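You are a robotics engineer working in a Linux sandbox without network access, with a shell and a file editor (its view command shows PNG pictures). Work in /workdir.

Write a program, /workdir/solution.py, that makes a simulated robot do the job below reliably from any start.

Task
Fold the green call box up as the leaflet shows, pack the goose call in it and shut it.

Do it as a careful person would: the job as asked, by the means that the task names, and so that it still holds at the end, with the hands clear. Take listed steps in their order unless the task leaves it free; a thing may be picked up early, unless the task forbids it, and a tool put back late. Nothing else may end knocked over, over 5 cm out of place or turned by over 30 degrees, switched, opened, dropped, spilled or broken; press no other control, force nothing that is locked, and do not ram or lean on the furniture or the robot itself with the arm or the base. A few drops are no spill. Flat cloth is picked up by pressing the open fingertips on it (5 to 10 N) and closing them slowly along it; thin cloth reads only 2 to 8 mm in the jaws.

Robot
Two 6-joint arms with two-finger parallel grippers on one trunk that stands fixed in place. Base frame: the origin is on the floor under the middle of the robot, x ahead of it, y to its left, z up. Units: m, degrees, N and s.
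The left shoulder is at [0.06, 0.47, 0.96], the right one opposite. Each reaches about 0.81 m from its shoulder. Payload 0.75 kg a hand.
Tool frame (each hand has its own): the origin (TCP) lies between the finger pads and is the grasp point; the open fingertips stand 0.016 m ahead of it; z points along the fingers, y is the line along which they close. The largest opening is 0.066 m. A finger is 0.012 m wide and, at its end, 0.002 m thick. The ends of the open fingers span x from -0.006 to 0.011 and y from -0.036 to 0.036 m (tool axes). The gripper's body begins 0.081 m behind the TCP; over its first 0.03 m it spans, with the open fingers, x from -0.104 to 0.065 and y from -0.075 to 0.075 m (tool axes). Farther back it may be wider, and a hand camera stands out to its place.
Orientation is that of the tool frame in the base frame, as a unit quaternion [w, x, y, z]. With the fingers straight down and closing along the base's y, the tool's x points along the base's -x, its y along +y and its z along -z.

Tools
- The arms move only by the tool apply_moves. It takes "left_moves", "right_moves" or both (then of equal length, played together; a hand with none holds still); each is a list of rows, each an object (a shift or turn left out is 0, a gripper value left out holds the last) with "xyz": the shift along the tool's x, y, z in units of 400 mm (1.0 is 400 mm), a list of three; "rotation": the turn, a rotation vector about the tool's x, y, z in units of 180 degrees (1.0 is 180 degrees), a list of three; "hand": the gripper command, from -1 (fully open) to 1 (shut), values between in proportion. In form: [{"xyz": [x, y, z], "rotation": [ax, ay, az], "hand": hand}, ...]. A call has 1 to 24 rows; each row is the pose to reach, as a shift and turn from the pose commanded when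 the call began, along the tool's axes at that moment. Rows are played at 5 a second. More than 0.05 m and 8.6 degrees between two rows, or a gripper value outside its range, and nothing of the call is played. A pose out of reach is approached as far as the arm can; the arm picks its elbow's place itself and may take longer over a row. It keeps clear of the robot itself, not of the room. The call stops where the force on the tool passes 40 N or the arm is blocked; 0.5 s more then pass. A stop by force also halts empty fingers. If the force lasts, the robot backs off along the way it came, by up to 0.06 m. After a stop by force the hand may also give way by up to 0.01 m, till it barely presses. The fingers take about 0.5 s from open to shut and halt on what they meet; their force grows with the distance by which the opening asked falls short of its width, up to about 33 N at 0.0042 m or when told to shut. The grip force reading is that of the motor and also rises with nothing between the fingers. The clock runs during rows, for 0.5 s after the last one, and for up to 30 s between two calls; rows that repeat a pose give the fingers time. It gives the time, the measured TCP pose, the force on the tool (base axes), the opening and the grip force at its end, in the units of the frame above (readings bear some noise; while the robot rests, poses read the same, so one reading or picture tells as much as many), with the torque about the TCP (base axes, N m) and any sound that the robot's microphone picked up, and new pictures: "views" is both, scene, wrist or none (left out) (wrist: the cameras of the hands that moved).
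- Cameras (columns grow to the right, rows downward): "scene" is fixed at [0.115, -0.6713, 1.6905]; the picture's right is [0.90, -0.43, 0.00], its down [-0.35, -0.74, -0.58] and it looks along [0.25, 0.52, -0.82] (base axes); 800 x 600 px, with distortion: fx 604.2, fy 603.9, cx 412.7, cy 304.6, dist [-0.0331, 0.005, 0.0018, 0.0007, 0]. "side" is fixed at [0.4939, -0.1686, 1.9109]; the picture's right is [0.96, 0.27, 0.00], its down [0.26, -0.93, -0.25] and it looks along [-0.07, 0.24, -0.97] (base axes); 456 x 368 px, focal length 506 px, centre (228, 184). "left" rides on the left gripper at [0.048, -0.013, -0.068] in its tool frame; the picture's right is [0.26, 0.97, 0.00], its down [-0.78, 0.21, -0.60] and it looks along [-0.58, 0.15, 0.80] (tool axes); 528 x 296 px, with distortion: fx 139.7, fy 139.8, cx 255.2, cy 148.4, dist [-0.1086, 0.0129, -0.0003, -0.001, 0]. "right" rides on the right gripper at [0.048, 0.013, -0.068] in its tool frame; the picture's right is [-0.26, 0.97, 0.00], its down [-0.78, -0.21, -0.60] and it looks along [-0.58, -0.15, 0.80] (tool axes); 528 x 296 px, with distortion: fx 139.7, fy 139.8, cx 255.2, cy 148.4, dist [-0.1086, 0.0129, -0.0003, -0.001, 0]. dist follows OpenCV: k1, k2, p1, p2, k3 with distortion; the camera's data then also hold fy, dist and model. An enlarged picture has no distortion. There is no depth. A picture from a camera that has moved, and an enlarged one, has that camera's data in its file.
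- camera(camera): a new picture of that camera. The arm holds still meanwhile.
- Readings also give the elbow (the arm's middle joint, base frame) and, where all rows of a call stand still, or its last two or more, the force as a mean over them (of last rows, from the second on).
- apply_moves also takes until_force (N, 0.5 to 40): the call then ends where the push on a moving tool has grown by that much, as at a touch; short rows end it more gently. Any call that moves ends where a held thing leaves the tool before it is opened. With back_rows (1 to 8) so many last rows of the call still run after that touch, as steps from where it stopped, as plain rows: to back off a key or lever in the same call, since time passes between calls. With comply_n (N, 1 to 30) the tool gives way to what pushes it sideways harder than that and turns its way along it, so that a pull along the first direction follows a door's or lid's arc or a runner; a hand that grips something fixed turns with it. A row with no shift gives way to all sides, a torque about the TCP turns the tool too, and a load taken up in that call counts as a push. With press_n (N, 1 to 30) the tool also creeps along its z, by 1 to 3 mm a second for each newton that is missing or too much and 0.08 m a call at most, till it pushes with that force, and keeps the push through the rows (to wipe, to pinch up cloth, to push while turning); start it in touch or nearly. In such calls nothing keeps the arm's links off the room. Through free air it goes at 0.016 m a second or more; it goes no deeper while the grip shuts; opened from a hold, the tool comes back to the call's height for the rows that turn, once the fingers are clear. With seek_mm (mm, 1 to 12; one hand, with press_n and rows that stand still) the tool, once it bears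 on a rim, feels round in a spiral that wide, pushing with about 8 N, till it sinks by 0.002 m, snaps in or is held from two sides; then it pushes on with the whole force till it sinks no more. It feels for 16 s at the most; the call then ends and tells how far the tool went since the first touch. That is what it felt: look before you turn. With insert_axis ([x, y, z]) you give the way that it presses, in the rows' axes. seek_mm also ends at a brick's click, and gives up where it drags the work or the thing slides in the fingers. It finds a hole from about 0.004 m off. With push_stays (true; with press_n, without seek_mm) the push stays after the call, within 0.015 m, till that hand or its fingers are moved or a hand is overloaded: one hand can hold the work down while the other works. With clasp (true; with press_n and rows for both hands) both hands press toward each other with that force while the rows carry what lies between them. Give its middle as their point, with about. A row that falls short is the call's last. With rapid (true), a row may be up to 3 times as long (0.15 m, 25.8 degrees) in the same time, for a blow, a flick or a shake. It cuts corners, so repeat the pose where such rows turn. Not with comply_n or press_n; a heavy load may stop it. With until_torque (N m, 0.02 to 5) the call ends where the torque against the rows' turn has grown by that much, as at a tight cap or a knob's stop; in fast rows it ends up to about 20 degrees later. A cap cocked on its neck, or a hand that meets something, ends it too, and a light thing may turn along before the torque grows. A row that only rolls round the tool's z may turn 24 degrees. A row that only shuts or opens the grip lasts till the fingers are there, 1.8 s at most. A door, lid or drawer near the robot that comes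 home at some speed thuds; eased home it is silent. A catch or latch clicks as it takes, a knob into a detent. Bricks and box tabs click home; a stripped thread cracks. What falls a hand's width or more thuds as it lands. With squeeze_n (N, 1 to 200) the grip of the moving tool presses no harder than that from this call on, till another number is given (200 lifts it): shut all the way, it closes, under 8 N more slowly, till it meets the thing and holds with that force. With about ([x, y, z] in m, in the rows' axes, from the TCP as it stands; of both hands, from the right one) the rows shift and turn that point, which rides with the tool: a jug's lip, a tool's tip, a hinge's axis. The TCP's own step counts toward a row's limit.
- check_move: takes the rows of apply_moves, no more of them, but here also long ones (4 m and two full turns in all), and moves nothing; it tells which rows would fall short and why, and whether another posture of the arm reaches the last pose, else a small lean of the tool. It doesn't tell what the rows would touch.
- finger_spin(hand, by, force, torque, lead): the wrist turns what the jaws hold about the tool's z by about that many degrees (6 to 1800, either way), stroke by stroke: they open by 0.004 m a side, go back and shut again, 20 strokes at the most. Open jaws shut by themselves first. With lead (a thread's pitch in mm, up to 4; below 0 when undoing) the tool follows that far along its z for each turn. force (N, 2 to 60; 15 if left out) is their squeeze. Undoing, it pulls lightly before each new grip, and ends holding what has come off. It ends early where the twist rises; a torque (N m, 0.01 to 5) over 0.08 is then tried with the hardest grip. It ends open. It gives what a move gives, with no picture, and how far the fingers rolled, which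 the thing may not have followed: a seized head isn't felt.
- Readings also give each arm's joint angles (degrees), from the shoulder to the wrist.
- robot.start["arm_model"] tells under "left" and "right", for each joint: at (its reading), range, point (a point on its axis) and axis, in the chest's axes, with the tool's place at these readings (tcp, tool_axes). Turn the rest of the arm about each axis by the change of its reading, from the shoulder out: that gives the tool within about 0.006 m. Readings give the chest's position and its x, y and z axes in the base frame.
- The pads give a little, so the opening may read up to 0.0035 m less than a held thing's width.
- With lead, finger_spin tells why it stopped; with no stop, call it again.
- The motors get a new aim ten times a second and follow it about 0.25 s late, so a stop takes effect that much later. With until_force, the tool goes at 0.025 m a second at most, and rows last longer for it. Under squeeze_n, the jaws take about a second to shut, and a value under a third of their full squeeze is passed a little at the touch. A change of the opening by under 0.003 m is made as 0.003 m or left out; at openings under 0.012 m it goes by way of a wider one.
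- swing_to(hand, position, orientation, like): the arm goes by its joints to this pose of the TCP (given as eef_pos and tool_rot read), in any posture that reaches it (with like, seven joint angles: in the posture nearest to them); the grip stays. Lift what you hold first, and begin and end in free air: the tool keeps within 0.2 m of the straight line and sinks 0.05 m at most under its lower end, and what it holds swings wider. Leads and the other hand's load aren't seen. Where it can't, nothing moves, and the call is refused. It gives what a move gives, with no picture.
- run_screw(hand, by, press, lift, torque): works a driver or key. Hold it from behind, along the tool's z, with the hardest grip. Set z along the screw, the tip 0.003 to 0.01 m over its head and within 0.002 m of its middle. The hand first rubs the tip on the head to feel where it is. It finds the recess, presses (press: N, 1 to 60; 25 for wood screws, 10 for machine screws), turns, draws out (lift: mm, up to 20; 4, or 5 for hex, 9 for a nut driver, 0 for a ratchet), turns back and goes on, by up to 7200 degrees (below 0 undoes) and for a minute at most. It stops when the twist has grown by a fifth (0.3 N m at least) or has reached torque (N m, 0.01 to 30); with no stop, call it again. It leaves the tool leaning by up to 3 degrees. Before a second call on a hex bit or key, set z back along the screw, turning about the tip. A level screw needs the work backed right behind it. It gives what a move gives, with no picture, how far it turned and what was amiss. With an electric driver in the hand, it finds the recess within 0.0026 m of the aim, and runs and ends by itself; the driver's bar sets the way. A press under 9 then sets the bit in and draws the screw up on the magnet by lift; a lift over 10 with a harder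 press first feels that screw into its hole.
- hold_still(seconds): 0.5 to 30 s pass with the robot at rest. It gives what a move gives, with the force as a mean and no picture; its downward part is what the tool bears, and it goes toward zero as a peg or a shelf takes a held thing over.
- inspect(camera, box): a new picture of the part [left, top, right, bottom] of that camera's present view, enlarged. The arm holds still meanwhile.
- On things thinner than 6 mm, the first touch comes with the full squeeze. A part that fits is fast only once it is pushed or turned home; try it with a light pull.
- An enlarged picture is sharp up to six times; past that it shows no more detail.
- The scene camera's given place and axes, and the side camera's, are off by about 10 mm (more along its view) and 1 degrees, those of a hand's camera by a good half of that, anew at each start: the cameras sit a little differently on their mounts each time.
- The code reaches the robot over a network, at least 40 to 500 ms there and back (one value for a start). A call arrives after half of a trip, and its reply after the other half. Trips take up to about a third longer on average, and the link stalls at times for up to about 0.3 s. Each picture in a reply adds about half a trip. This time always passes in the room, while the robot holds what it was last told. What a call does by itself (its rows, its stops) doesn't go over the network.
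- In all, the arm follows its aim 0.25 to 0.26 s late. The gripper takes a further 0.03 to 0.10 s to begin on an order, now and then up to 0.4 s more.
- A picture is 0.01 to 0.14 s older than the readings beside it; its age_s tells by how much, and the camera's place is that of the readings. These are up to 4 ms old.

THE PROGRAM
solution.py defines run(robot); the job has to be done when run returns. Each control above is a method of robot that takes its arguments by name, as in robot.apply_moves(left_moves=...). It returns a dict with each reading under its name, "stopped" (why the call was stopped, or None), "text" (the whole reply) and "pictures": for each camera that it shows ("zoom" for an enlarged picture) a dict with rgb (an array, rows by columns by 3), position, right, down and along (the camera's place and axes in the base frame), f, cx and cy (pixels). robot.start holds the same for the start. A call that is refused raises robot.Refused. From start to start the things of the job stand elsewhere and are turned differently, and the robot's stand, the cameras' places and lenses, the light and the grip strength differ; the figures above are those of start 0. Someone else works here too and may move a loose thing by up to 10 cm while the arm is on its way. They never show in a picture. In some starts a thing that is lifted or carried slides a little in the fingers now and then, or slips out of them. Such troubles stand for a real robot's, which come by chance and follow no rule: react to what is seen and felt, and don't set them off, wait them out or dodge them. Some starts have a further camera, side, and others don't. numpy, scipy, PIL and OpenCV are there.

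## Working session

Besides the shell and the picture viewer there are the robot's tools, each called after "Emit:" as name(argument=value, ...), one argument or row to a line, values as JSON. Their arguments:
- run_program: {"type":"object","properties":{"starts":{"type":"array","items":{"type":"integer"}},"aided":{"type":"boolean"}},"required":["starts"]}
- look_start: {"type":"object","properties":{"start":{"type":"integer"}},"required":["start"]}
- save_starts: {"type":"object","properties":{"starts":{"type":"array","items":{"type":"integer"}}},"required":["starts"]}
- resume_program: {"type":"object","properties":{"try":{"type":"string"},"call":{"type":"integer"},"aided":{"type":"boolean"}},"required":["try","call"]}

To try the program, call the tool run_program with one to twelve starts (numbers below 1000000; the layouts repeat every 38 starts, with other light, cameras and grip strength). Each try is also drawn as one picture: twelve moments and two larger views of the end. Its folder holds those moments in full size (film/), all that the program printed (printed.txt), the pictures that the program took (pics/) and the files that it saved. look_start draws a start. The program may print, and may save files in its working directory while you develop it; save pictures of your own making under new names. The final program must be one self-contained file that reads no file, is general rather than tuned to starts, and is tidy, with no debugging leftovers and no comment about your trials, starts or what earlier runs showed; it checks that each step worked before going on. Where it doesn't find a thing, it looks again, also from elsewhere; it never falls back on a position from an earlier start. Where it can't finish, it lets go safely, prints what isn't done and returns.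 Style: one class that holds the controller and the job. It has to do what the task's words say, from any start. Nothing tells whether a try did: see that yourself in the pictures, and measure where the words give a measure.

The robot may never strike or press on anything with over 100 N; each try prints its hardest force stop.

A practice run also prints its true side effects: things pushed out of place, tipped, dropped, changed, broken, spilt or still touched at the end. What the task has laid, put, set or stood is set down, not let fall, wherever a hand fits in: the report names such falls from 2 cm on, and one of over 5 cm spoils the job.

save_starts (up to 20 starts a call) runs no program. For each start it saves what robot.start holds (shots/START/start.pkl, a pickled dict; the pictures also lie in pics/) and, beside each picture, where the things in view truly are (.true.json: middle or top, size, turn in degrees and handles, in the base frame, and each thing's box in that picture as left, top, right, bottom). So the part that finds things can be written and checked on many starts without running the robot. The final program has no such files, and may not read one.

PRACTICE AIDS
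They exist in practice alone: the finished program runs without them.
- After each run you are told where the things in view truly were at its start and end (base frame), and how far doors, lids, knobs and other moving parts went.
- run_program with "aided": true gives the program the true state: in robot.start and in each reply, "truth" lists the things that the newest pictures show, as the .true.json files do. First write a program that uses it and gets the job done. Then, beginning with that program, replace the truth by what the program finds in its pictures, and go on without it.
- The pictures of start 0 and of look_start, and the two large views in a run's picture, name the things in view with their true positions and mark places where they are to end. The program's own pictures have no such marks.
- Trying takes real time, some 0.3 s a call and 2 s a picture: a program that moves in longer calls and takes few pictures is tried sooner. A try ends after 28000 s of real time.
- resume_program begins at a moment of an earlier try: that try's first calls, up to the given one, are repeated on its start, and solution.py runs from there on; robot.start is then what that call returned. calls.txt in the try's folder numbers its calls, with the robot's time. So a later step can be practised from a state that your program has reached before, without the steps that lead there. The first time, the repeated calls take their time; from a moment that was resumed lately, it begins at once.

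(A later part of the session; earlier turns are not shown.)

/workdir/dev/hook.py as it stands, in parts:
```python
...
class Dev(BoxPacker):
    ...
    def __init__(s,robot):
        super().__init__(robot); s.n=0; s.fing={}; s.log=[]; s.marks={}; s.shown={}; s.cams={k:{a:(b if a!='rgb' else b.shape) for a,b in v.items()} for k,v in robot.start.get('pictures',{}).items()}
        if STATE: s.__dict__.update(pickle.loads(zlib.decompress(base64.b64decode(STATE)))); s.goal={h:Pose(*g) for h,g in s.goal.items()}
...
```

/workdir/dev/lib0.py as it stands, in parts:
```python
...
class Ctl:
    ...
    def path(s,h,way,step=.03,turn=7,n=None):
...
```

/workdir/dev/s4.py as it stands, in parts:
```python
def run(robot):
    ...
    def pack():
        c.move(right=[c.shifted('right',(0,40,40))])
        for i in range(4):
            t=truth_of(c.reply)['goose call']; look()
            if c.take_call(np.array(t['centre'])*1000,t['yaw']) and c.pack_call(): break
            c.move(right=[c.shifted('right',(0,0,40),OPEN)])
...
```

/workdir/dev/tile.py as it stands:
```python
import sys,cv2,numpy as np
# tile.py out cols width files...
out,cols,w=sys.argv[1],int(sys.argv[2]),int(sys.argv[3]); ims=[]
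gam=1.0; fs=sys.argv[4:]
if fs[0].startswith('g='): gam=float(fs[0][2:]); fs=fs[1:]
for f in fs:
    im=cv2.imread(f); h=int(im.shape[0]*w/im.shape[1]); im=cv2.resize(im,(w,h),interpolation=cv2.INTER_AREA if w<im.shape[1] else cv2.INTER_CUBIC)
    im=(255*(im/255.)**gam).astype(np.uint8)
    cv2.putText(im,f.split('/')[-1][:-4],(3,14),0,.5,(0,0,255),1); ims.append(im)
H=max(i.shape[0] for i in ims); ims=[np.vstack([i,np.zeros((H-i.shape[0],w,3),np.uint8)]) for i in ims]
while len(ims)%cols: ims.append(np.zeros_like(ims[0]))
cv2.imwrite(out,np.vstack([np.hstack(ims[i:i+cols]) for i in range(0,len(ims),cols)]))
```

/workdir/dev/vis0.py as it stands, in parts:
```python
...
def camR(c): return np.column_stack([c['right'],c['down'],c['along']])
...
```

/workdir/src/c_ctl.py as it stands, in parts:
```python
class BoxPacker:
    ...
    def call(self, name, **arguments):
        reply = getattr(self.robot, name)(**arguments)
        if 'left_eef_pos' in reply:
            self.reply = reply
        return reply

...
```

View /tmp/t.png

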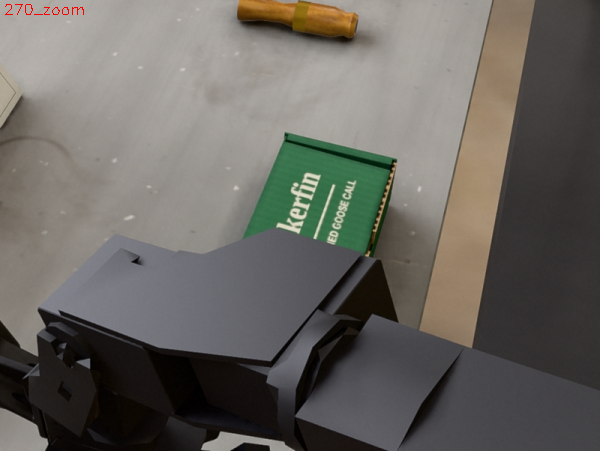

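```bash
cd /workdir && cat dev/vis0.py dev/cal1.py dev/cal2.py; cat dev/e1.py dev/e2.py | head -60
```

```text
import numpy as np, cv2, json, pickle, glob
from scipy.spatial.transform import Rotation as Rot
from scipy.ndimage import map_coordinates
from scipy.optimize import least_squares
HALF=[(-112,10.5),(-112,95),(-110,95),(-108.5,117),(-95.5,141.8),(-57,141.8),None,(52.7,143),(52.7,159.3),(48.6,159.3),(48.3,166),(45.6,224.3),(10,224.3),None,(-10,224.3),(-45.6,224.3),(-48.3,166),(-48.6,159.3),(-52.7,159.3),(-52.7,143),None,
 (57,141.8),(95.5,141.8),(108.5,117),(110,95),None,(116,93),(120.5,104),(128,115),(141,127),(156.5,138.3),(187,138.3),(204.5,87),(212,87),(212,82),(244,82),(253,80),(260,75),(264.5,68),(266,60),(266,0)]
def outline(step=4.):
    P=[];N=[]
    for a,b in zip(HALF,HALF[1:]):
        if a is None or b is None: continue
        a,b=np.array(a,float),np.array(b,float); L=np.linalg.norm(b-a)
        if L<7: continue
        n=max(1,int((L-5)/step)); 
        for t in (np.linspace(2.5,L-2.5,n+1) if L>12 else [L/2]):
            p=a+(b-a)*t/L; d=(b-a)/L
            for s in(1,-1): P.append([p[0],s*p[1],3.]); N.append([d[0],s*d[1],0])
    return np.array(P)/1000,np.array(N)
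def inside_mask():
    pts=[(-112,0)]+[p for p in HALF[:6]]+[(-52.7,143),(-52.7,159.3),(-48.6,159.3),(-45.6,224.3),(45.6,224.3),(48.6,159.3),(52.7,159.3),(52.7,143)]+[p for p in HALF[21:] if p]
    return np.array(pts+[(u,-v) for u,v in pts[::-1]],np.float32)
POLY=inside_mask()
OP,OT=outline()
ON=np.c_[OT[:,1],-OT[:,0],0*OT[:,0]]
for i in range(len(OP)):
    q=(OP[i]+.0015*ON[i])*1000
    if cv2.pointPolygonTest(POLY,(float(q[0]),float(q[1])),False)>0: ON[i]*=-1
def camR(c): return np.column_stack([c['right'],c['down'],c['along']])
def pix(c,X):
    x=X[...,0]/X[...,2]; y=X[...,1]/X[...,2]
    if c.get('dist') is not None:
        k1,k2,p1,p2,k3=c['dist']; r=x*x+y*y; f=1+k1*r+k2*r*r+k3*r**3
        x,y=x*f+2*p1*x*y+p2*(r+2*x*x),y*f+p1*(r+2*y*y)+2*p2*x*y
    return np.stack([c['f']*x+c['cx'],c.get('fy',c['f'])*y+c['cy']],-1)
def green(rgb):
    a=rgb.astype(np.float32); return a[...,1]-.7*a[...,0]-.3*a[...,2]
def edges(c,G,V,Rc,pc,P,N,reach,off=-.5):
    X=(P-pc)@Rc; ok=(X[:,2]>.03)&(np.hypot(X[:,0],X[:,1])<2.3*X[:,2])
    idx=np.where(ok)[0]; X=X[ok]; uv=pix(c,X)
    T=np.cross(N[ok],[0,0,1]); t=pix(c,X+1e-3*T@Rc)-uv; t/=np.linalg.norm(t,axis=1)[:,None]; n=np.c_[t[:,1],-t[:,0]]
    n*=np.sign(((pix(c,X+1e-3*N[ok]@Rc)-uv)*n).sum(1))[:,None]
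    s=np.arange(-reach-4,reach+4.01,.5)
    S=uv[:,None]+s[None,:,None]*n[:,None]+off
    g=map_coordinates(G,[S[...,1],S[...,0]],order=1,cval=np.nan); v=map_coordinates(V,[S[...,1],S[...,0]],order=1,cval=np.nan)
    out=[]
    for k in range(len(idx)):
        d=g[k,:-6]-g[k,6:]; d=np.nan_to_num(d[5:-5],nan=-1); j=np.argmax(d)+8
        if d.max()<12 or j<8 or j>len(s)-9: continue
        hi,lo=g[k,j-8:j-4].mean(),g[k,j+5:j+9].mean()
        if not(hi-lo>18) or not v[k,j+5:j+9].mean()>.9*v[k,j-8:j-4].mean(): continue
        e=s[j-5]-.25+.5*np.clip((g[k,j-5:j+6]-lo)/(hi-lo),-.2,1.2).sum()
        out.append((idx[k],*(uv[k]+e*n[k]),*n[k]))
    return np.array(out).reshape(-1,5)
def fitcam(c,rgb,o,B,reaches=(16,10,5,3,2)):
    G=cv2.GaussianBlur(green(rgb),(0,0),.6); V=rgb.astype(np.float32).mean(2)
    P=o+OP@B.T; N=ON@B.T; R0=camR(c); p0=np.array(c['position']); x=np.zeros(6)
    get=lambda x:(Rot.from_rotvec(x[:3]).as_matrix()@R0,p0+x[3:])
    for reach in reaches:
        E=edges(c,G,V,*get(x),P,N,reach)
        if len(E)<20: return None
        i=E[:,0].astype(int)
        def res(x):
            R,p=get(x); return np.r_[((pix(c,(P[i]-p)@R)-E[:,1:3])*E[:,3:]).sum(1),x[:3]/.05*reach/4,x[3:]/.01*reach/4]
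        r=least_squares(res,x,loss='cauchy',f_scale=max(.5,reach/4),x_scale=[1,1,1,.2,.2,.2]); x=r.x
    return get(x),E,r.fun[:-6],np.sqrt(np.diag(np.linalg.inv(r.jac.T@r.jac)))*.4
import sys; sys.path.insert(0,'dev')
from vis0 import *; from kin import *
R=sys.argv[1]
L=pickle.load(open(R+'/log.pkl','rb'))
T={t['name']:t for t in L[0][3]['truth']}; b=T['green call box']; o=np.array(b['centre']); o[2]=.74
f=T.get('green call box left inner wall'); d=np.array(f['centre'])-o; a=np.arctan2(d[1],d[0])-np.pi/2
print(np.degrees(a)); a=np.radians(float(sys.argv[2])); B=Rz(a)
views=[l for l in L if l[2].get('views')=='wrist']
fs=[f for f in sorted(glob.glob(R+'/pics/*.png')) if ('left' in f or 'right' in f) and '000_' not in f]
print(len(views),len(fs)); D=[]
for l,f in zip(views,fs):
    h='left' if 'left' in f else 'right'; c=json.load(open(f[:-3]+'json')); rgb=cv2.imread(f)[...,::-1]
    r=fitcam(c,rgb,o,B)
    if r is None: print(f,'none'); continue
    (Rc,pc),E,res,sd=r
    q=l[3][h+'_tool_rot']; Rt=Rot.from_quat(q[1:]+q[:1]).as_matrix(); pt=np.array(l[3][h+'_eef_pos'])
    dR=Rc@camR(c).T; tipr=pt+Rt@[0,0,.016]; tipt=pc+dR@(tipr-c['position'])
    print(h[0],len(E),'%.2f'%np.median(np.abs(res)),'rot(tool)',np.round(np.degrees(Rt.T@Rot.from_matrix(dR).as_rotvec()),1),'tip(base)',np.round((tipt-tipr)*1000,1),'tip(tool)',np.round(Rt.T@(tipt-tipr)*1000,1),'sd',np.round(sd[3:].max()*1000,1))
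    D.append(dict(h=h,c=c,E=E,Rc=Rc,pc=pc,pt=pt,Rt=Rt,q=np.delete(l[3][h+'_joint angles'],2),cmd=l[4][h],o=o,B=B,f=f,med=np.median(np.abs(res))))
pickle.dump(D,open(R+'/cal.pkl','wb'))
import sys; sys.path.insert(0,'dev')
from vis0 import *; from kin import *
D=pickle.load(open(sys.argv[1]+'/cal.pkl','rb'))
def axes(h,q):
    q=np.radians(q); s=SG[h]; A=[];P=[]
    A.append([0,0,s]);P.append(SH[h]); R=Rz(s*q[0]); A.append(R[:,1]);P.append(SH[h]); R=R@Ry(q[1]); e=SH[h]+R@[.05955,0,.3]
    A.append(R[:,1]);P.append(e); R=R@Ry(q[2]-np.pi/2); w=e+R@[.3,0,0]; A.append(s*R[:,0]);P.append(w); R=R@Rx(s*q[3]); A.append(R[:,1]);P.append(w); R=R@Ry(q[4]); A.append(s*R[:,0]);P.append(w)
    return np.array(A,float),np.array(P)
def grav(h,q):
    p,R,e,w=fk(h,q,True); A,P=axes(h,q)
    M=[(1,.8,SH[h]+.7*(e-SH[h])),(2,.32,e+.35*(w-e)),(3,.41,e+.88*(w-e)),(4,.12,w+.05*R[:,2]),(5,.85,p+R@[-.018,0,-.095])]
    return np.array([sum(A[j]@np.cross(x-P[j],[0,0,-9.81*m]) for k,m,x in M if k>=j) for j in range(6)])
for h in('left','right'):
    S=[d for d in D if d['h']==h]
    for d in S:
        d['q']=min(ik(h,d['pt'],d['Rt']),key=lambda q:np.abs(q-d['q']).sum()); d['g']=grav(h,d['q'])
        d['e']=d['q']-min(ik(h,*d['cmd']),key=lambda q:np.abs(q-d['q']).sum())
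    def model(x,d,mode):
        q=d['q']+x[:6]
        if mode>0: q=q+x[12:18]*d['g']
        if mode>1: q=q+x[18:24]*np.tanh(d['g']/.02)
        if mode>2: q=q+x[24:30]*d['e']
        p,R=fk(h,q); pc=d['Rt'].T@(np.array(d['c']['position'])-d['pt']); Rc=d['Rt'].T@camR(d['c'])
        return p+R@(pc+x[6:9]/1000),R@Rot.from_rotvec(np.radians(x[9:12])).as_matrix()@Rc
    def res(x,mode):
        o=[]
        for d in S:
            p,R=model(x,d,mode); dR=d['Rc']@R.T; tip=d['pt']+d['Rt']@[0,0,.016]
            o+=[(d['pc']+dR@(tip-p)-tip)*1000,np.degrees(Rot.from_matrix(dR).as_rotvec())*3]
        return np.r_[np.concatenate(o),x[:9]/10,x[9:]/3]
    for mode in range(4):
        r=least_squares(res,np.zeros(30),args=(mode,)); e=r.fun[:-30].reshape(-1,6)
        print(h,mode,'rms',np.round(np.sqrt((e**2).mean(0))/[1,1,1,3,3,3],2)); print('   ',*[np.round(r.x[i:i+6],2) for i in range(0,12+6*mode,6)])
def run(robot):
    c=Ctl(robot)
    P=np.array([.36,.2,.93])
    c.go('left',([.36,.2,1.0],DOWN),(P,)); c.rep('left')
    print(c.last['text'])
    for a in (0,45,90,-45,-90):
        c.go('left',(P,rotv([0,0,a])@DOWN,1 if a in(45,-45,-90) else -1),views='wrist'); c.rep('left')
        c.zoom('scene',P+[0,0,.06],.36)
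        c.zoom('scene',P+[0,0,.025],.17)
    c.go('left',([.36,.15,.85],DOWN,-1),views='wrist'); c.rep('left')
    c.call('inspect',camera='left',box=[130,0,400,150])
    r=c.call('check_move',right_moves=[dict(xyz=[0,1.6,.5],rotation=[0,0,0])]); print(r['text']); print(r.keys())
    c.go('right',([.36,-.2,.9],DOWN),views='wrist'); c.rep('right')
    c.go('left',([.36,.35,.95],DOWN,-1)); c.rep('left')
    c.go('right',([.36,.1,.85],DOWN),views='wrist'); c.rep('right'); print(c.last['text'])
    c.go('right',([.36,-.1,.85],DOWN),views='wrist'); c.rep('right'); print(c.last['text'])
    c.save()
def run(robot):
    c=Ctl(robot); o,B=boxframe(robot.start)
    W=lambda u,v,w:o+B@np.array([u,v,w])/1000
    def st(h,tag=''):
        p,R=c.pose(h); pc,Rc=c.cmd[h]; L=c.last
        print(tag,c.n,h,np.round(B.T@(p-o)*1000,1),'err',np.round((p-pc)*1000,1),'F',L[h+'_wrist_force'],angles(L), [l for l in L['text'].split('\n') if 'sound' in l or 'heard' in l or 'reach' in l])
    Rr=B@rotv([25,0,0])@DOWN
    c.go('left',([.35,.4,1.0],DOWN))
    c.go('right',tip(W(0,0,150),Rr,1,0),tip(W(0,0,20),Rr,1,0)); st('right')
    for w in (10,6,3,0,-3,-6,-9): c.go('right',tip(W(0,0,w),Rr,1,0)); st('right',w)
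    # lower finger = tool +y side (outer)
    Rl=B@rotv([-35,0,0])@rotv([0,0,0])@DOWN
    g=0.3
    c.go('left',tip(W(0,250,150),Rl,g,1),tip(W(0,250,20),Rl,g,1)); st('left')
    for w in (10,5,2,-1,-4): c.go('left',tip(W(25,250,w),Rl,g,1)); st('left',w)
    c.call('camera',camera='left')
    c.zoom('scene',W(0,230,10),.2)
    for v in (235,228,224,220,216): c.go('left',tip(W(25,v,-3),Rl,g,1)); st('left',v)
    c.zoom('scene',W(0,230,10),.2)
    for a in (3,6,10,15,20,30,40,50,60):
        c.go('left',tip(W(25,98+119*np.cos(np.radians(a)),119*np.sin(np.radians(a))),Rl,g,1)); st('left',a)
        if a in (10,30,60): c.zoom('scene',W(0,180,40),.3)
    c.go('left',tip(W(25,270,130),Rl,g,1)); st('left','rel')
    c.call('hold_still',seconds=5); st('left','5s')
    c.zoom('scene',W(0,180,40),.3)
    c.save()
```

```bash
cd /workdir && python3 - <<'E'
import pickle,cv2,numpy as np,json
ims=[]
for n in range(38):
    s=pickle.load(open(f'shots/{n}/start.pkl','rb')); c=s['pictures']['scene']
    T={t['name']:t for t in json.load(open(f'shots/{n}/pics/000_scene.true.json'))['things']}
    b=T.get('green call box'); g=T.get('goose call')
    print(n,np.round(c['position'],2),c['rgb'].shape[:2],round(c['f']),'side' in s['pictures'] and np.round(s['pictures']['side']['position'],2),b and (b['centre'][:2],b['yaw']),g and (g['centre'][:2],g['yaw']))
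    im=cv2.resize(np.asarray(c['rgb'])[...,::-1],(250,188),interpolation=cv2.INTER_AREA); cv2.putText(im,str(n),(3,16),0,.6,(0,0,255),2); ims.append(im)
ims+=[0*ims[0]]*2
cv2.imwrite('/tmp/t.png',np.vstack([np.hstack(ims[i:i+8]) for i in range(0,40,8)]))
E
```

```text
0 [ 0.12 -0.67  1.69] (600, 800) 604 [ 0.49 -0.17  1.91] ([0.377, 0.205], -53.0) ([0.513, -0.082], -123.0)
1 [0.27 0.57 1.5 ] (600, 800) 607 [ 0.22 -0.08  1.7 ] ([0.288, 0.068], -96.0) ([0.491, -0.181], -64.0)
2 [0.04 0.71 1.34] (600, 800) 687 [-0.03 -0.26  2.  ] ([0.263, 0.156], -91.0) ([0.381, -0.222], -96.0)
3 [0.19 0.66 1.4 ] (600, 800) 798 [ 0.06 -0.04  2.01] ([0.311, 0.082], -67.0) ([0.415, -0.133], 36.0)
4 [0.22 0.74 1.37] (600, 800) 654 [ 0.24 -0.07  1.73] ([0.356, 0.152], -93.0) ([0.412, -0.194], 89.0)
5 [-0.15 -0.75  2.21] (600, 800) 798 [ 0.29 -0.18  1.73] ([0.363, 0.003], -84.0) ([0.444, -0.218], 47.0)
6 [0.15 0.65 1.42] (600, 800) 798 [0.05 0.13 2.07] ([0.315, 0.046], -116.0) ([0.402, -0.242], -56.0)
7 [0.05 1.06 1.52] (600, 800) 798 [0.12 0.01 1.7 ] ([0.353, 0.168], -74.0) ([0.483, -0.144], 145.0)
8 [0.22 0.59 1.48] (600, 800) 644 [ 0.24 -0.11  1.76] ([0.348, 0.035], -90.0) ([0.434, -0.28], -23.0)
9 [0.31 0.94 1.38] (600, 800) 688 [0.11 0.34 1.74] ([0.337, 0.189], -90.0) ([0.398, -0.058], 23.0)
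10 [0.19 0.66 1.35] (600, 800) 701 [ 0.16 -0.34  1.71] ([0.337, 0.061], -69.0) ([0.384, -0.362], 85.0)
11 [-0.03  0.33  1.6 ] (600, 800) 635 [ 0.44 -0.1   1.75] ([0.317, 0.086], -76.0) ([0.582, -0.177], -105.0)
12 [0.21 0.72 1.43] (600, 800) 750 [ 0.2  -0.05  1.75] ([0.292, 0.061], -62.0) ([0.472, -0.143], -78.0)
13 [0.08 0.83 1.39] (600, 800) 798 [ 0.17 -0.    2.12] ([0.351, 0.12], -97.0) ([0.479, -0.119], -165.0)
14 [0.18 0.58 1.42] (600, 800) 682 [ 0.26 -0.28  1.69] ([0.331, 0.033], -73.0) ([0.357, -0.281], -60.0)
15 [ 0.88 -0.18  1.43] (600, 800) 598 [ 0.19 -0.18  1.69] ([0.23, 0.05], -93.0) ([0.315, -0.258], -122.0)
16 [0.17 0.79 1.4 ] (600, 800) 732 [0.17 0.16 1.71] ([0.281, 0.174], -103.0) ([0.433, -0.027], 57.0)
17 [ 0.11 -0.7   1.36] (600, 800) 798 [ 0.47 -0.06  1.72] ([0.299, 0.061], -113.0) ([0.377, -0.327], -126.0)
18 [0.18 0.68 1.47] (600, 800) 798 [ 0.17 -0.04  1.76] ([0.241, 0.04], -104.0) ([0.41, -0.198], -129.0)
19 [0.35 0.65 1.44] (600, 800) 656 [ 0.   -0.15  1.98] ([0.374, 0.097], -122.0) ([0.503, -0.171], 124.0)
20 [0.25 0.77 1.36] (600, 800) 695 [ 0.18 -0.11  1.74] ([0.311, 0.158], -68.0) ([0.351, -0.247], 133.0)
21 [0.24 0.61 1.37] (600, 800) 687 [ 0.23 -0.19  1.69] ([0.341, 0.029], -77.0) ([0.399, -0.267], -81.0)
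22 [-0.    0.39  1.6 ] (600, 800) 688 [ 0.35 -0.04  2.11] ([0.331, 0.133], -86.0) ([0.328, -0.204], 64.0)
23 [ 0.77 -1.06  1.5 ] (600, 800) 798 [0.16 0.01 1.75] ([0.291, -0.022], -93.0) ([0.361, -0.369], 69.0)
24 [0.25 0.74 1.39] (600, 800) 685 [ 0.21 -0.11  1.7 ] ([0.34, 0.093], -89.0) ([0.525, -0.116], 21.0)
25 [-0.48 -0.87  1.96] (600, 800) 798 [ 0.15 -0.17  1.74] ([0.295, 0.186], -109.0) ([0.404, -0.226], -167.0)
26 [0.9  0.33 1.46] (600, 800) 645 [0.07 0.12 1.68] ([0.296, 0.186], -70.0) ([0.349, -0.154], -178.0)
27 [ 0.87 -0.59  1.69] (600, 800) 798 [ 0.31 -0.01  1.97] ([0.355, 0.16], -79.0) ([0.666, -0.172], -178.0)
28 [ 0.04 -0.32  1.56] (600, 800) 678 [0.44 0.11 1.75] ([0.337, 0.19], -56.0) ([0.369, -0.172], -25.0)
29 [-0.18  0.46  1.34] (600, 800) 798 [ 0.08 -0.06  1.67] ([0.322, 0.083], -118.0) ([0.374, -0.213], 178.0)
30 [0.08 1.17 2.03] (600, 800) 798 [ 0.1  -0.27  1.89] ([0.371, 0.125], -127.0) ([0.577, -0.108], 175.0)
31 [0.34 0.74 1.41] (600, 800) 639 [-0.07 -0.35  2.17] ([0.324, 0.154], -81.0) ([0.556, -0.1], -138.0)
32 [ 0.9  -0.27  1.42] (600, 800) 670 [0.24 0.22 1.71] ([0.313, 0.112], -128.0) ([0.404, -0.19], 104.0)
33 [ 0.87 -0.14  1.47] (600, 800) 680 [ 0.15 -0.25  1.66] ([0.28, 0.081], -60.0) ([0.325, -0.167], 109.0)
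34 [0.26 0.66 1.42] (600, 800) 779 [0.02 0.16 2.07] ([0.296, 0.015], -57.0) ([0.409, -0.281], -86.0)
35 [0.18 0.65 1.32] (600, 800) 690 [0.11 0.1  1.65] ([0.382, 0.051], -66.0) ([0.388, -0.218], 138.0)
36 [0.03 0.8  1.33] (600, 800) 675 [0.25 0.15 1.69] ([0.306, 0.215], -85.0) ([0.458, 0.012], 174.0)
37 [0.98 0.13 1.4 ] (600, 800) 716 [ 0.21 -0.15  1.69] ([0.259, 0.116], -57.0) ([0.42, -0.083], 38.0)
```

View /tmp/t.png

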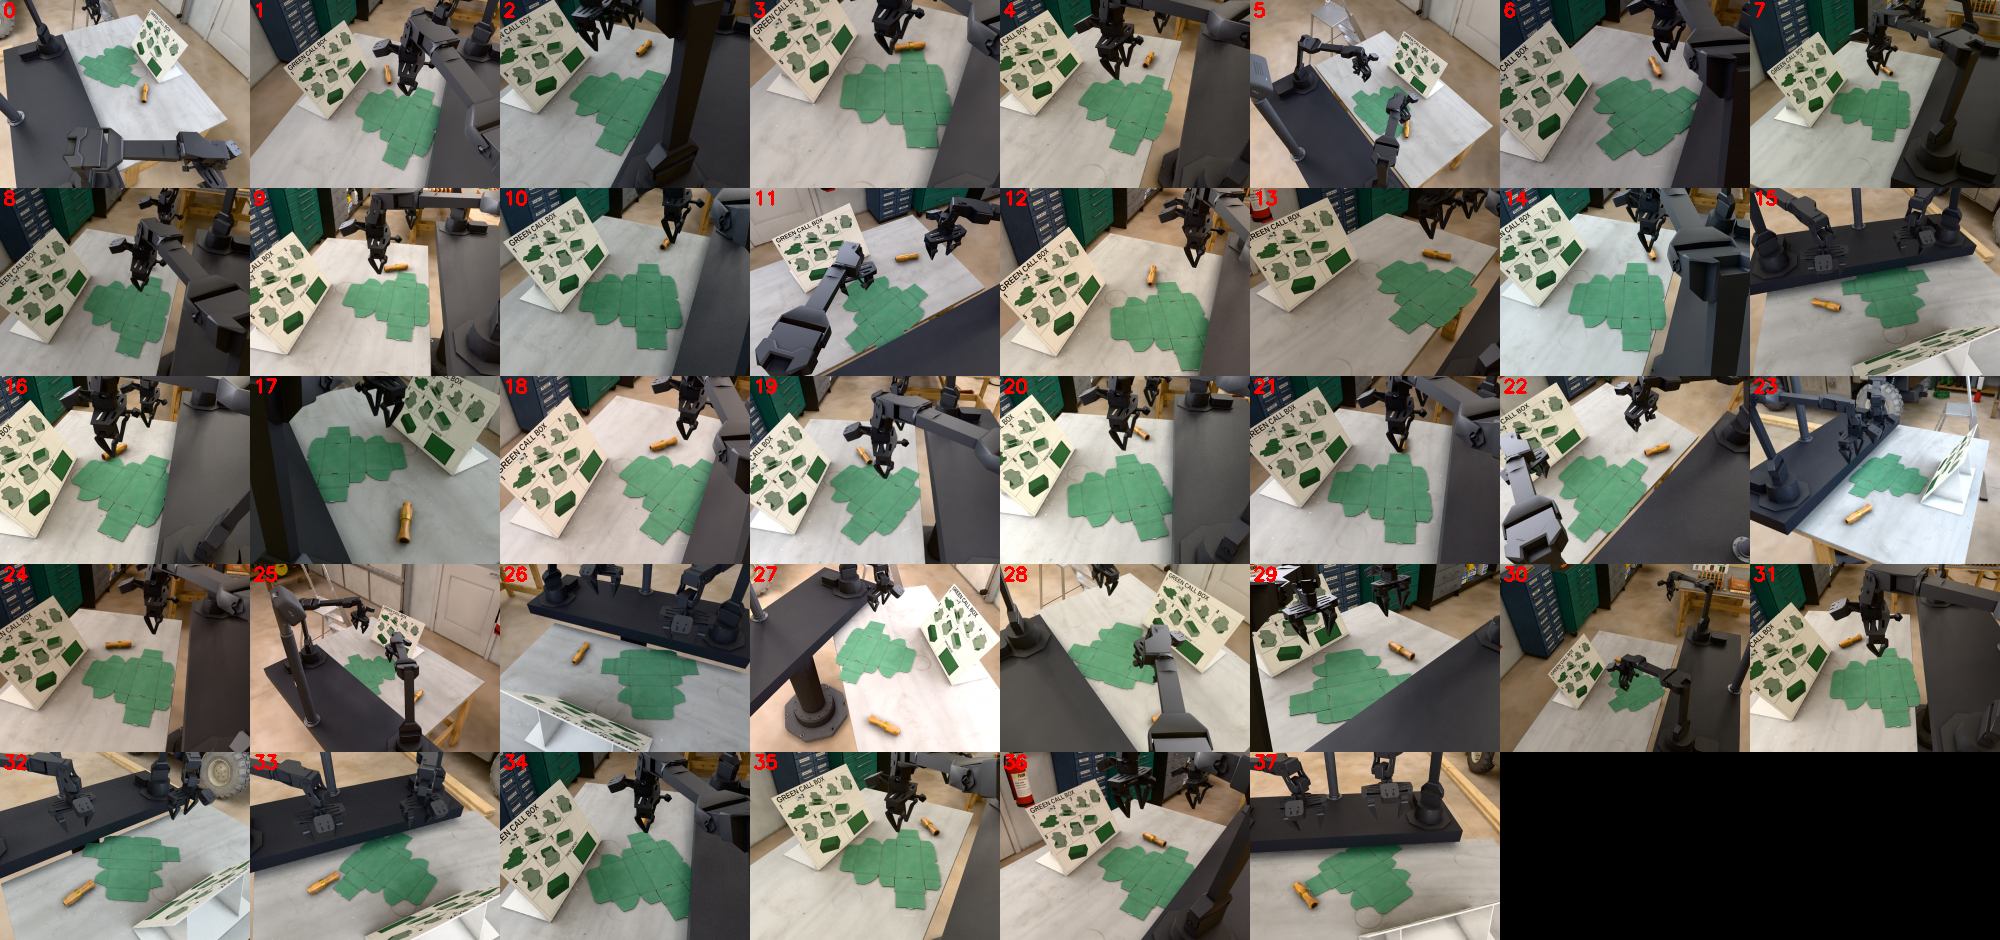

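```bash
cd /workdir && python3 - <<'E'
import pickle,cv2,numpy as np,json
ims=[]
for n in range(38):
    s=pickle.load(open(f'shots/{n}/start.pkl','rb')); c=s['pictures']['side']
    im=cv2.resize(np.asarray(c['rgb'])[...,::-1],(228,184),interpolation=cv2.INTER_AREA); cv2.putText(im,str(n),(3,16),0,.6,(0,0,255),2); ims.append(im)
ims+=[0*ims[0]]*2
cv2.imwrite('/tmp/t.png',np.vstack([np.hstack(ims[i:i+8]) for i in range(0,40,8)]))
print({k:(v if k!='rgb' else v.shape) for k,v in s['pictures']['left'].items()})
print({k:(v if k!='rgb' else v.shape) for k,v in s['pictures']['side'].items()})
for n in range(0,38,5):
    s=pickle.load(open(f'shots/{n}/start.pkl','rb'))
    print(n,[(k,c['rgb'].shape[:2],round(c['f'])) for k,c in s['pictures'].items()],s['left_eef_pos'],s['right_eef_pos'])
E
ls runs; ls runs/00[3-9]*/pics | head -60
```

```text
{'position': array([0.308 , 0.2114, 1.1095]), 'right': array([-0.2551,  0.9669,  0.0113]), 'down': array([0.7806, 0.199 , 0.5925]), 'along': array([ 0.5707,  0.16  , -0.8055]), 'f': 139.7, 'cx': 255.2, 'cy': 148.4, 'fy': 139.8, 'dist': array([-0.1086,  0.0129, -0.0003, -0.001 ,  0.    ]), 'model': 'radial', 'age_s': 0.043, 'rgb': (296, 528, 3)}
{'position': array([ 0.2138, -0.1506,  1.6897]), 'right': array([ 0.9796, -0.2007,  0.    ]), 'down': array([-0.1861, -0.9083, -0.3746]), 'along': array([ 0.0752,  0.367 , -0.9272]), 'f': 400.9, 'cx': 228.0, 'cy': 184.0, 'age_s': 0.105, 'rgb': (368, 456, 3)}
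0 [('scene', (600, 800), 604), ('right', (296, 528), 140), ('left', (296, 528), 140), ('side', (368, 456), 506)] [0.3617, 0.3088, 1.0758] [0.3887, -0.6231, 1.044]
5 [('scene', (600, 800), 798), ('right', (296, 528), 140), ('left', (296, 528), 140), ('side', (368, 456), 373)] [0.3365, 0.1073, 1.0413] [0.3399, -0.2426, 1.0265]
10 [('scene', (600, 800), 701), ('right', (296, 528), 140), ('left', (296, 528), 140), ('side', (368, 456), 355)] [0.272, 0.0965, 1.0603] [0.3731, -0.2668, 1.0285]
15 [('scene', (600, 800), 598), ('right', (296, 528), 140), ('left', (296, 528), 140), ('side', (368, 456), 353)] [0.3329, 0.1166, 0.9835] [0.3615, -0.2083, 0.978]
20 [('scene', (600, 800), 695), ('right', (296, 528), 140), ('left', (296, 528), 140), ('side', (368, 456), 324)] [0.3366, 0.2481, 1.0248] [0.2846, -0.0427, 1.0278]
25 [('scene', (600, 800), 798), ('right', (296, 528), 140), ('left', (296, 528), 140), ('side', (368, 456), 335)] [0.3382, 0.2451, 1.0697] [0.3447, -0.0727, 0.9753]
30 [('scene', (600, 800), 798), ('right', (296, 528), 140), ('left', (296, 528), 140), ('side', (368, 456), 506)] [0.3972, 0.2973, 0.9803] [0.3609, -0.6728, 1.0272]
35 [('scene', (600, 800), 690), ('right', (296, 528), 140), ('left', (296, 528), 140), ('side', (368, 456), 444)] [0.388, 0.1526, 0.9762] [0.3262, -0.1345, 1.0375]
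003_start10
004_start26
005_start8
006_start8
007_start8
008_start8
009_start8
010_start8
011_start8
012_start12
012_start14
012_start18
012_start4
012_start5
012_start8
013_start8
014_start8
015_start8
016_start8
017_start8
018_start8
019_start8
020_start8
021_start8
022_start8
023_start8
024_start8
025_start8
026_start8
027_start8
028_start8
029_start8
030_start8
031_start8
032_start8
033_start8
034_start8
035_start8
036_start8
037_start8
038_start8
039_start8
040_start8
041_start8
042_start8
043_start8
044_start8
045_start8
046_start8
runs/003_start10/pics:
000_left.json
000_left.png
000_right.json
000_right.png
000_scene.json
000_scene.png
000_side.json
000_side.png
001_zoom.json
001_zoom.png
002_zoom.json
002_zoom.png
003_zoom.json
003_zoom.png
004_zoom.json
004_zoom.png
005_zoom.json
005_zoom.png
006_zoom.json
006_zoom.png
007_zoom.json
007_zoom.png
008_zoom.json
008_zoom.png
009_zoom.json
009_zoom.png
010_zoom.json
010_zoom.png
011_zoom.json
011_zoom.png

runs/004_start26/pics:
000_left.json
000_left.png
000_right.json
000_right.png
000_scene.json
000_scene.png
000_side.json
000_side.png
002_left.json
002_left.png
003_zoom.json
003_zoom.png
004_zoom.json
004_zoom.png
005_left.json
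005_left.png
007_zoom.json
007_zoom.png
008_zoom.json
008_zoom.png
009_left.json
009_left.png
010_zoom.json
010_zoom.png
011_zoom.json
011_zoom.png
012_left.json
```

View /tmp/t.png

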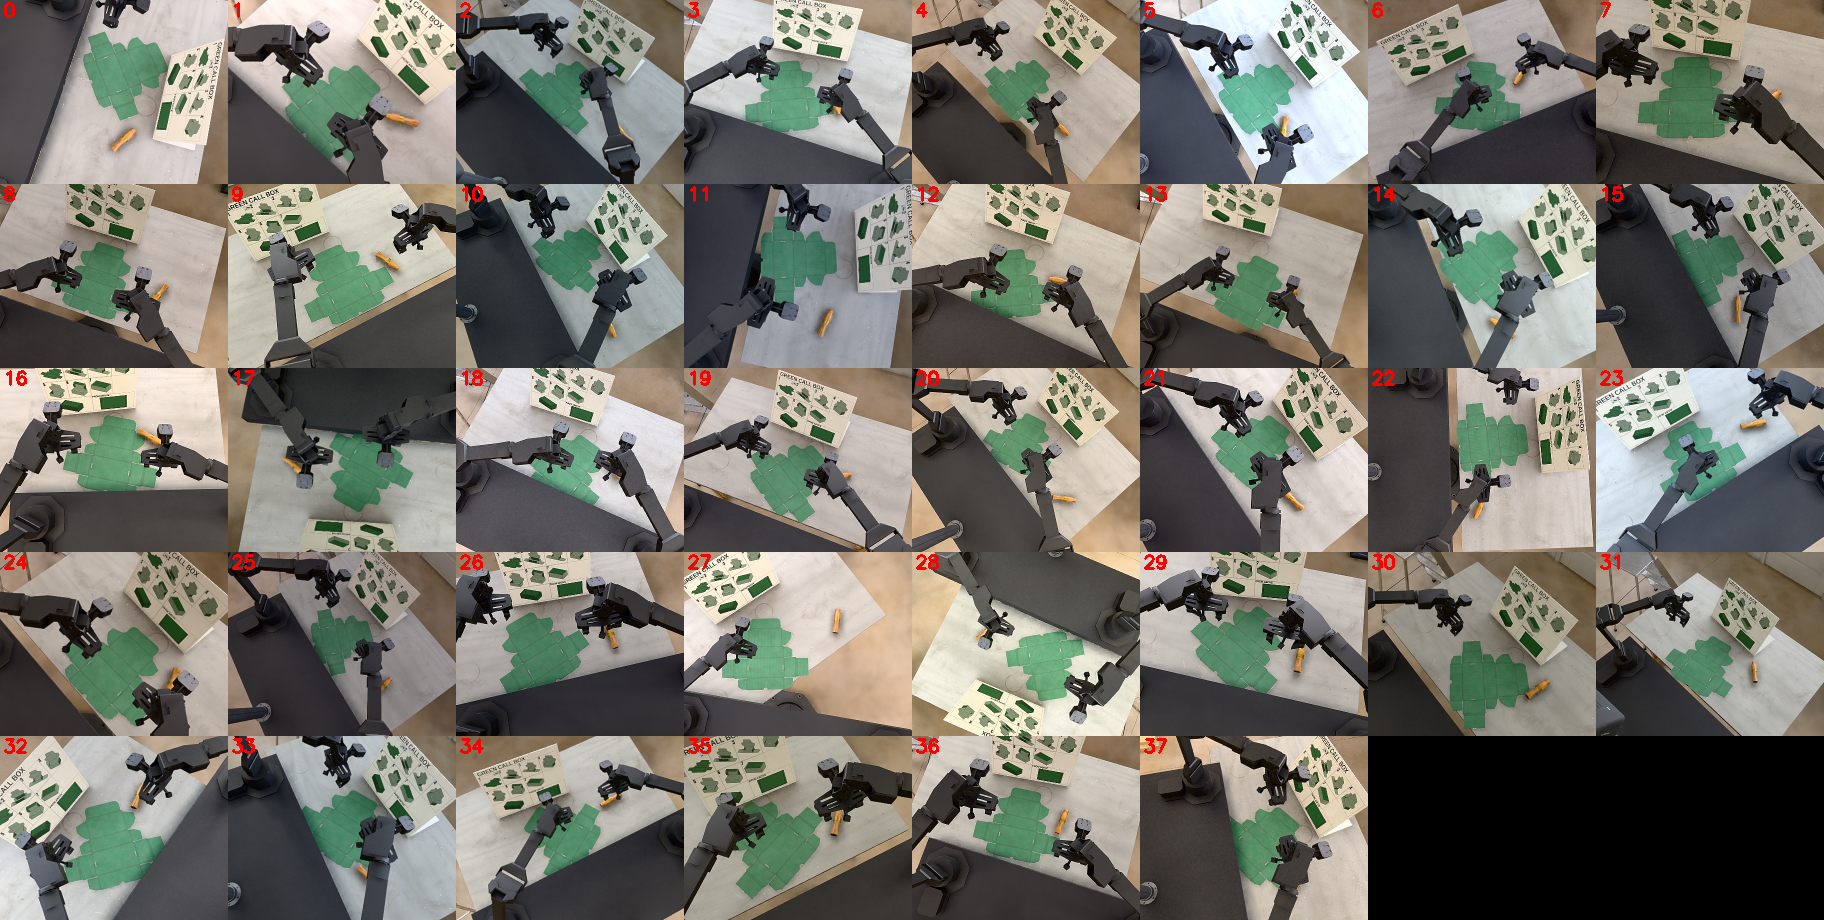

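```bash
cd /workdir && cat > dev/top.py <<'E'
import pickle,cv2,numpy as np,json,sys
sys.path.insert(0,'dev'); from vis0 import pix,camR,POLY
S=5.; X=np.arange(900,50,-S); Y=np.arange(600,-700,-S); G=np.stack([*np.meshgrid(X,Y,indexing='ij')],-1); G=np.dstack([G,np.full(G.shape[:2],740.)])/1000
def top(c):
    Z=(G-c['position'])@camR(c); uv=pix(c,Z).astype(np.float32); uv[(Z[...,2]<.05)|(np.hypot(Z[...,0],Z[...,1])>2.3*Z[...,2])]=-9
    return cv2.remap(np.asarray(c['rgb'])[...,::-1].copy(),uv[...,0],uv[...,1],1)
px=lambda x,y:(int((600-y)/S),int((900-x)/S))
ims=[]
for n in range(38):
    s=pickle.load(open(f'shots/{n}/start.pkl','rb')); a=top(s['pictures']['side']); b=top(s['pictures']['scene']); r=top(s['pictures']['right'])
    k=lambda i:i.astype(float)*(150/max(1,np.percentile(i,88)))
    a,b,r=k(a),k(b),k(r); im=np.where((a.mean(2)>60)[...,None],a,np.where((b.mean(2)>60)[...,None],b,r)); im=np.clip(im*1.3,0,255).astype(np.uint8)
    cv2.rectangle(im,px(540,400),px(100,-400),(255,0,0),1); cv2.line(im,px(585,-360),px(585,-230),(0,0,255),3); cv2.line(im,px(280,-300),px(280,-430),(255,0,255),3)
    cv2.putText(im,str(n),(3,16),0,.6,(0,0,255),2); ims.append(im)
ims+=[0*ims[0]]*4
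cv2.imwrite('/tmp/t.png',np.vstack([np.hstack(ims[i:i+7]) for i in range(0,42,7)]))
E
python3 dev/top.py
```

```text
(no output)
```

View /tmp/t.png

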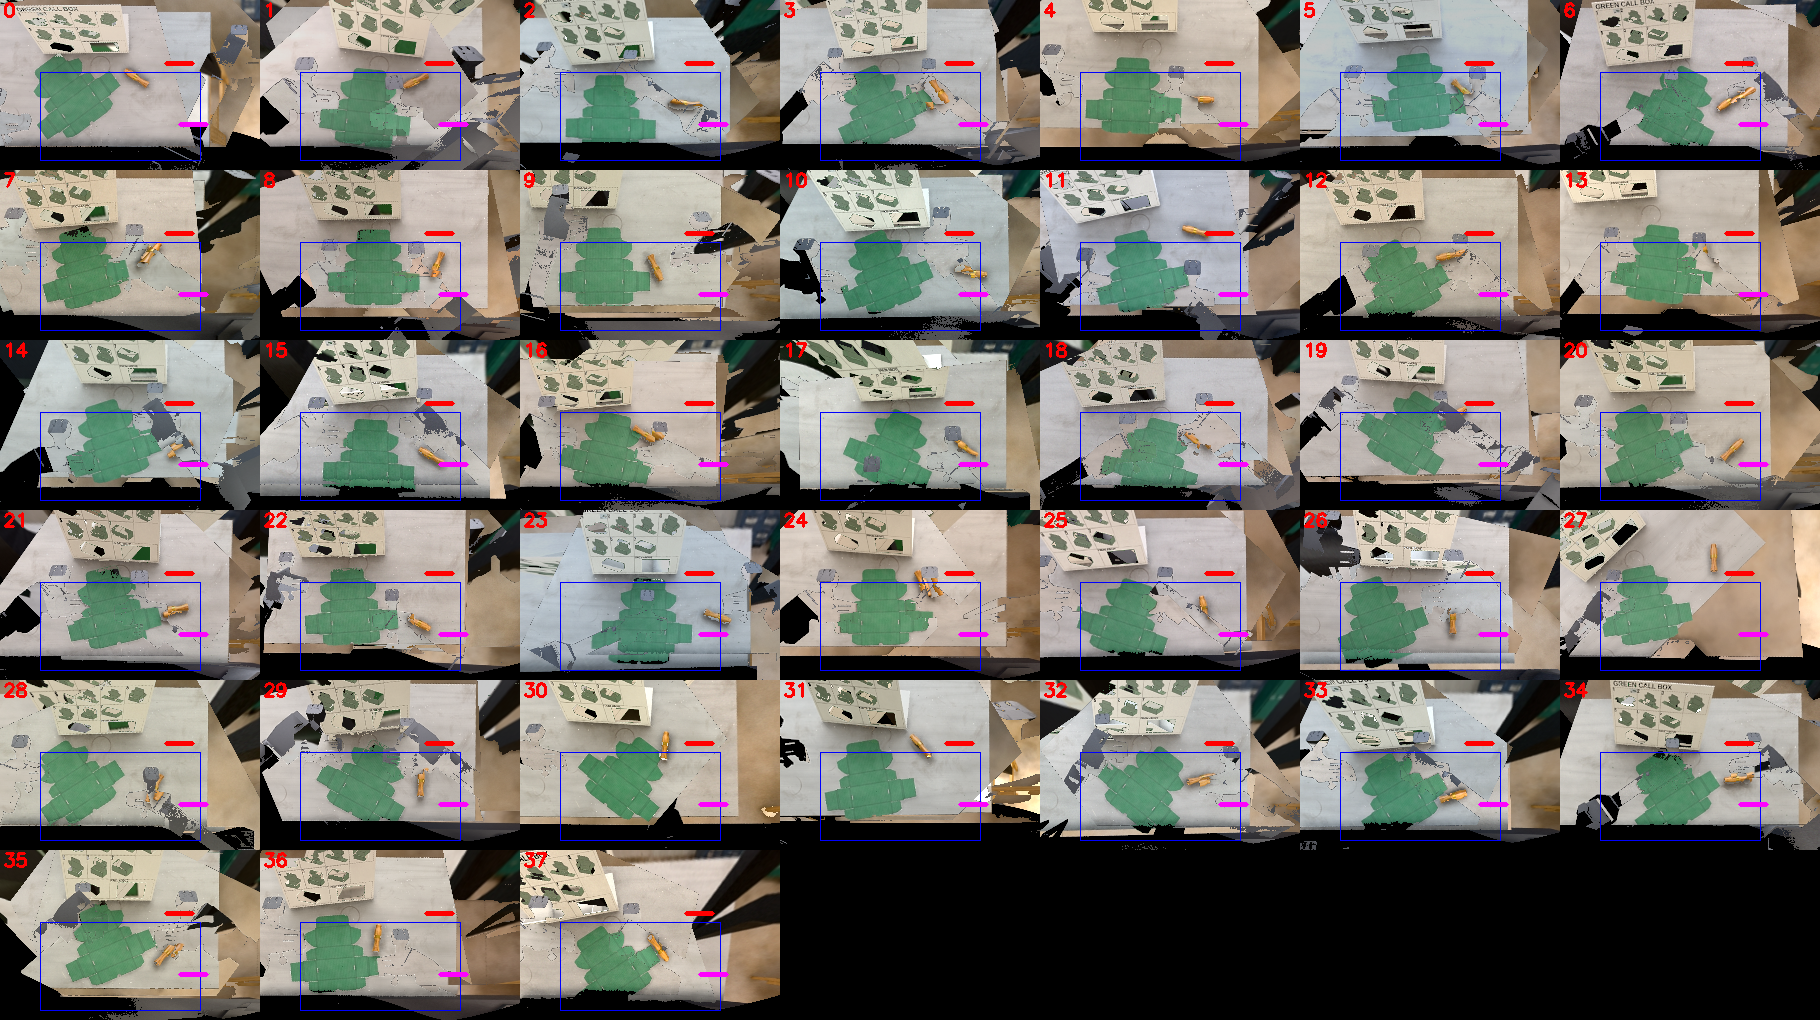

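```bash
cd /workdir && python3 dev/tile.py /tmp/t.png 3 528 shots/8/pics/000_left.png shots/8/pics/000_right.png shots/17/pics/000_left.png $(ls runs/012_start8/pics/*left.png | sed -n '2,7p'); grep -n "wrist" runs/012_start8/solution.py | tail; tail -30 runs/012_start8/solution.py
```

```text
160:    say(tag,'#%d'%c.n,h[0],'err',fmt(p-g[0]),'F',fmt(L[h+'_wrist_force'],0),'gap %.1f'%(1000*L[h+'_finger_gap']),angles(L),*[l for l in L['text'].split('\n') if 'sound' in l or 'heard' in l])
def st(c,h,tag=''):
    p,R=c.pose(h); g=c.goal[h]; L=c.last
    say(tag,'#%d'%c.n,h[0],'err',fmt(p-g[0]),'F',fmt(L[h+'_wrist_force'],0),'gap %.1f'%(1000*L[h+'_finger_gap']),angles(L),*[l for l in L['text'].split('\n') if 'sound' in l or 'heard' in l])
def save(s): pickle.dump(s.log,open('log.pkl','wb'))
def angles(r):
    T={t['name']:t for t in r.get('truth',[])}
    o=' '.join('%s=%.1f'%(SHORT[n[15:]],t['now']) for n,t in sorted(T.items()) if 'now' in t and abs(t['now'])>.15)
    b=T.get('green call box')
    if b: o+=' | %d %d %d %d'%(*np.round(1000*np.array(b['centre'])),b['yaw']+90)+(' tilt %s'%b['tilt'] if b['tilt'] else '')
    return o
def chain(r,a='left'):
    T={t['name'][15:]:t.get('now') for t in r.get('truth',[])}
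    A=np.cumsum([T.get(a+' '+n) or 0 for n in('outer wall','wall top','inner wall')]); L=np.array([61,6.8,58.2])
    return np.array([98.3+L@cosd(A),1.5+L@sind(A)]),A[-1]
STATE=None

def restore(c):
    import base64,zlib
    if STATE: c.__dict__.update(pickle.loads(zlib.decompress(base64.b64decode(STATE))))
def run(robot):
    c=Ctl(robot)
    c.swing('left',[250,400,1050],DOWN)
    P=np.array([330,0,1000.]); R=frame([0,1,0],[-1,0,0])
    c.swing('right',P,R)
    out=[]
    for RR,g in((R,66),(R,0),(R@Rz(90),0)):
        c.move(right=[(P,RR,g),(P,RR,g),(P,RR,g)])
        r=zoom(c,'side',P+[0,-110,0],380); out.append((r['pictures']['zoom'],c.read('right'),c.joints('right')))
    pickle.dump(out,open('sil.pkl','wb'))
    c.call('hold_still',seconds=20)
```

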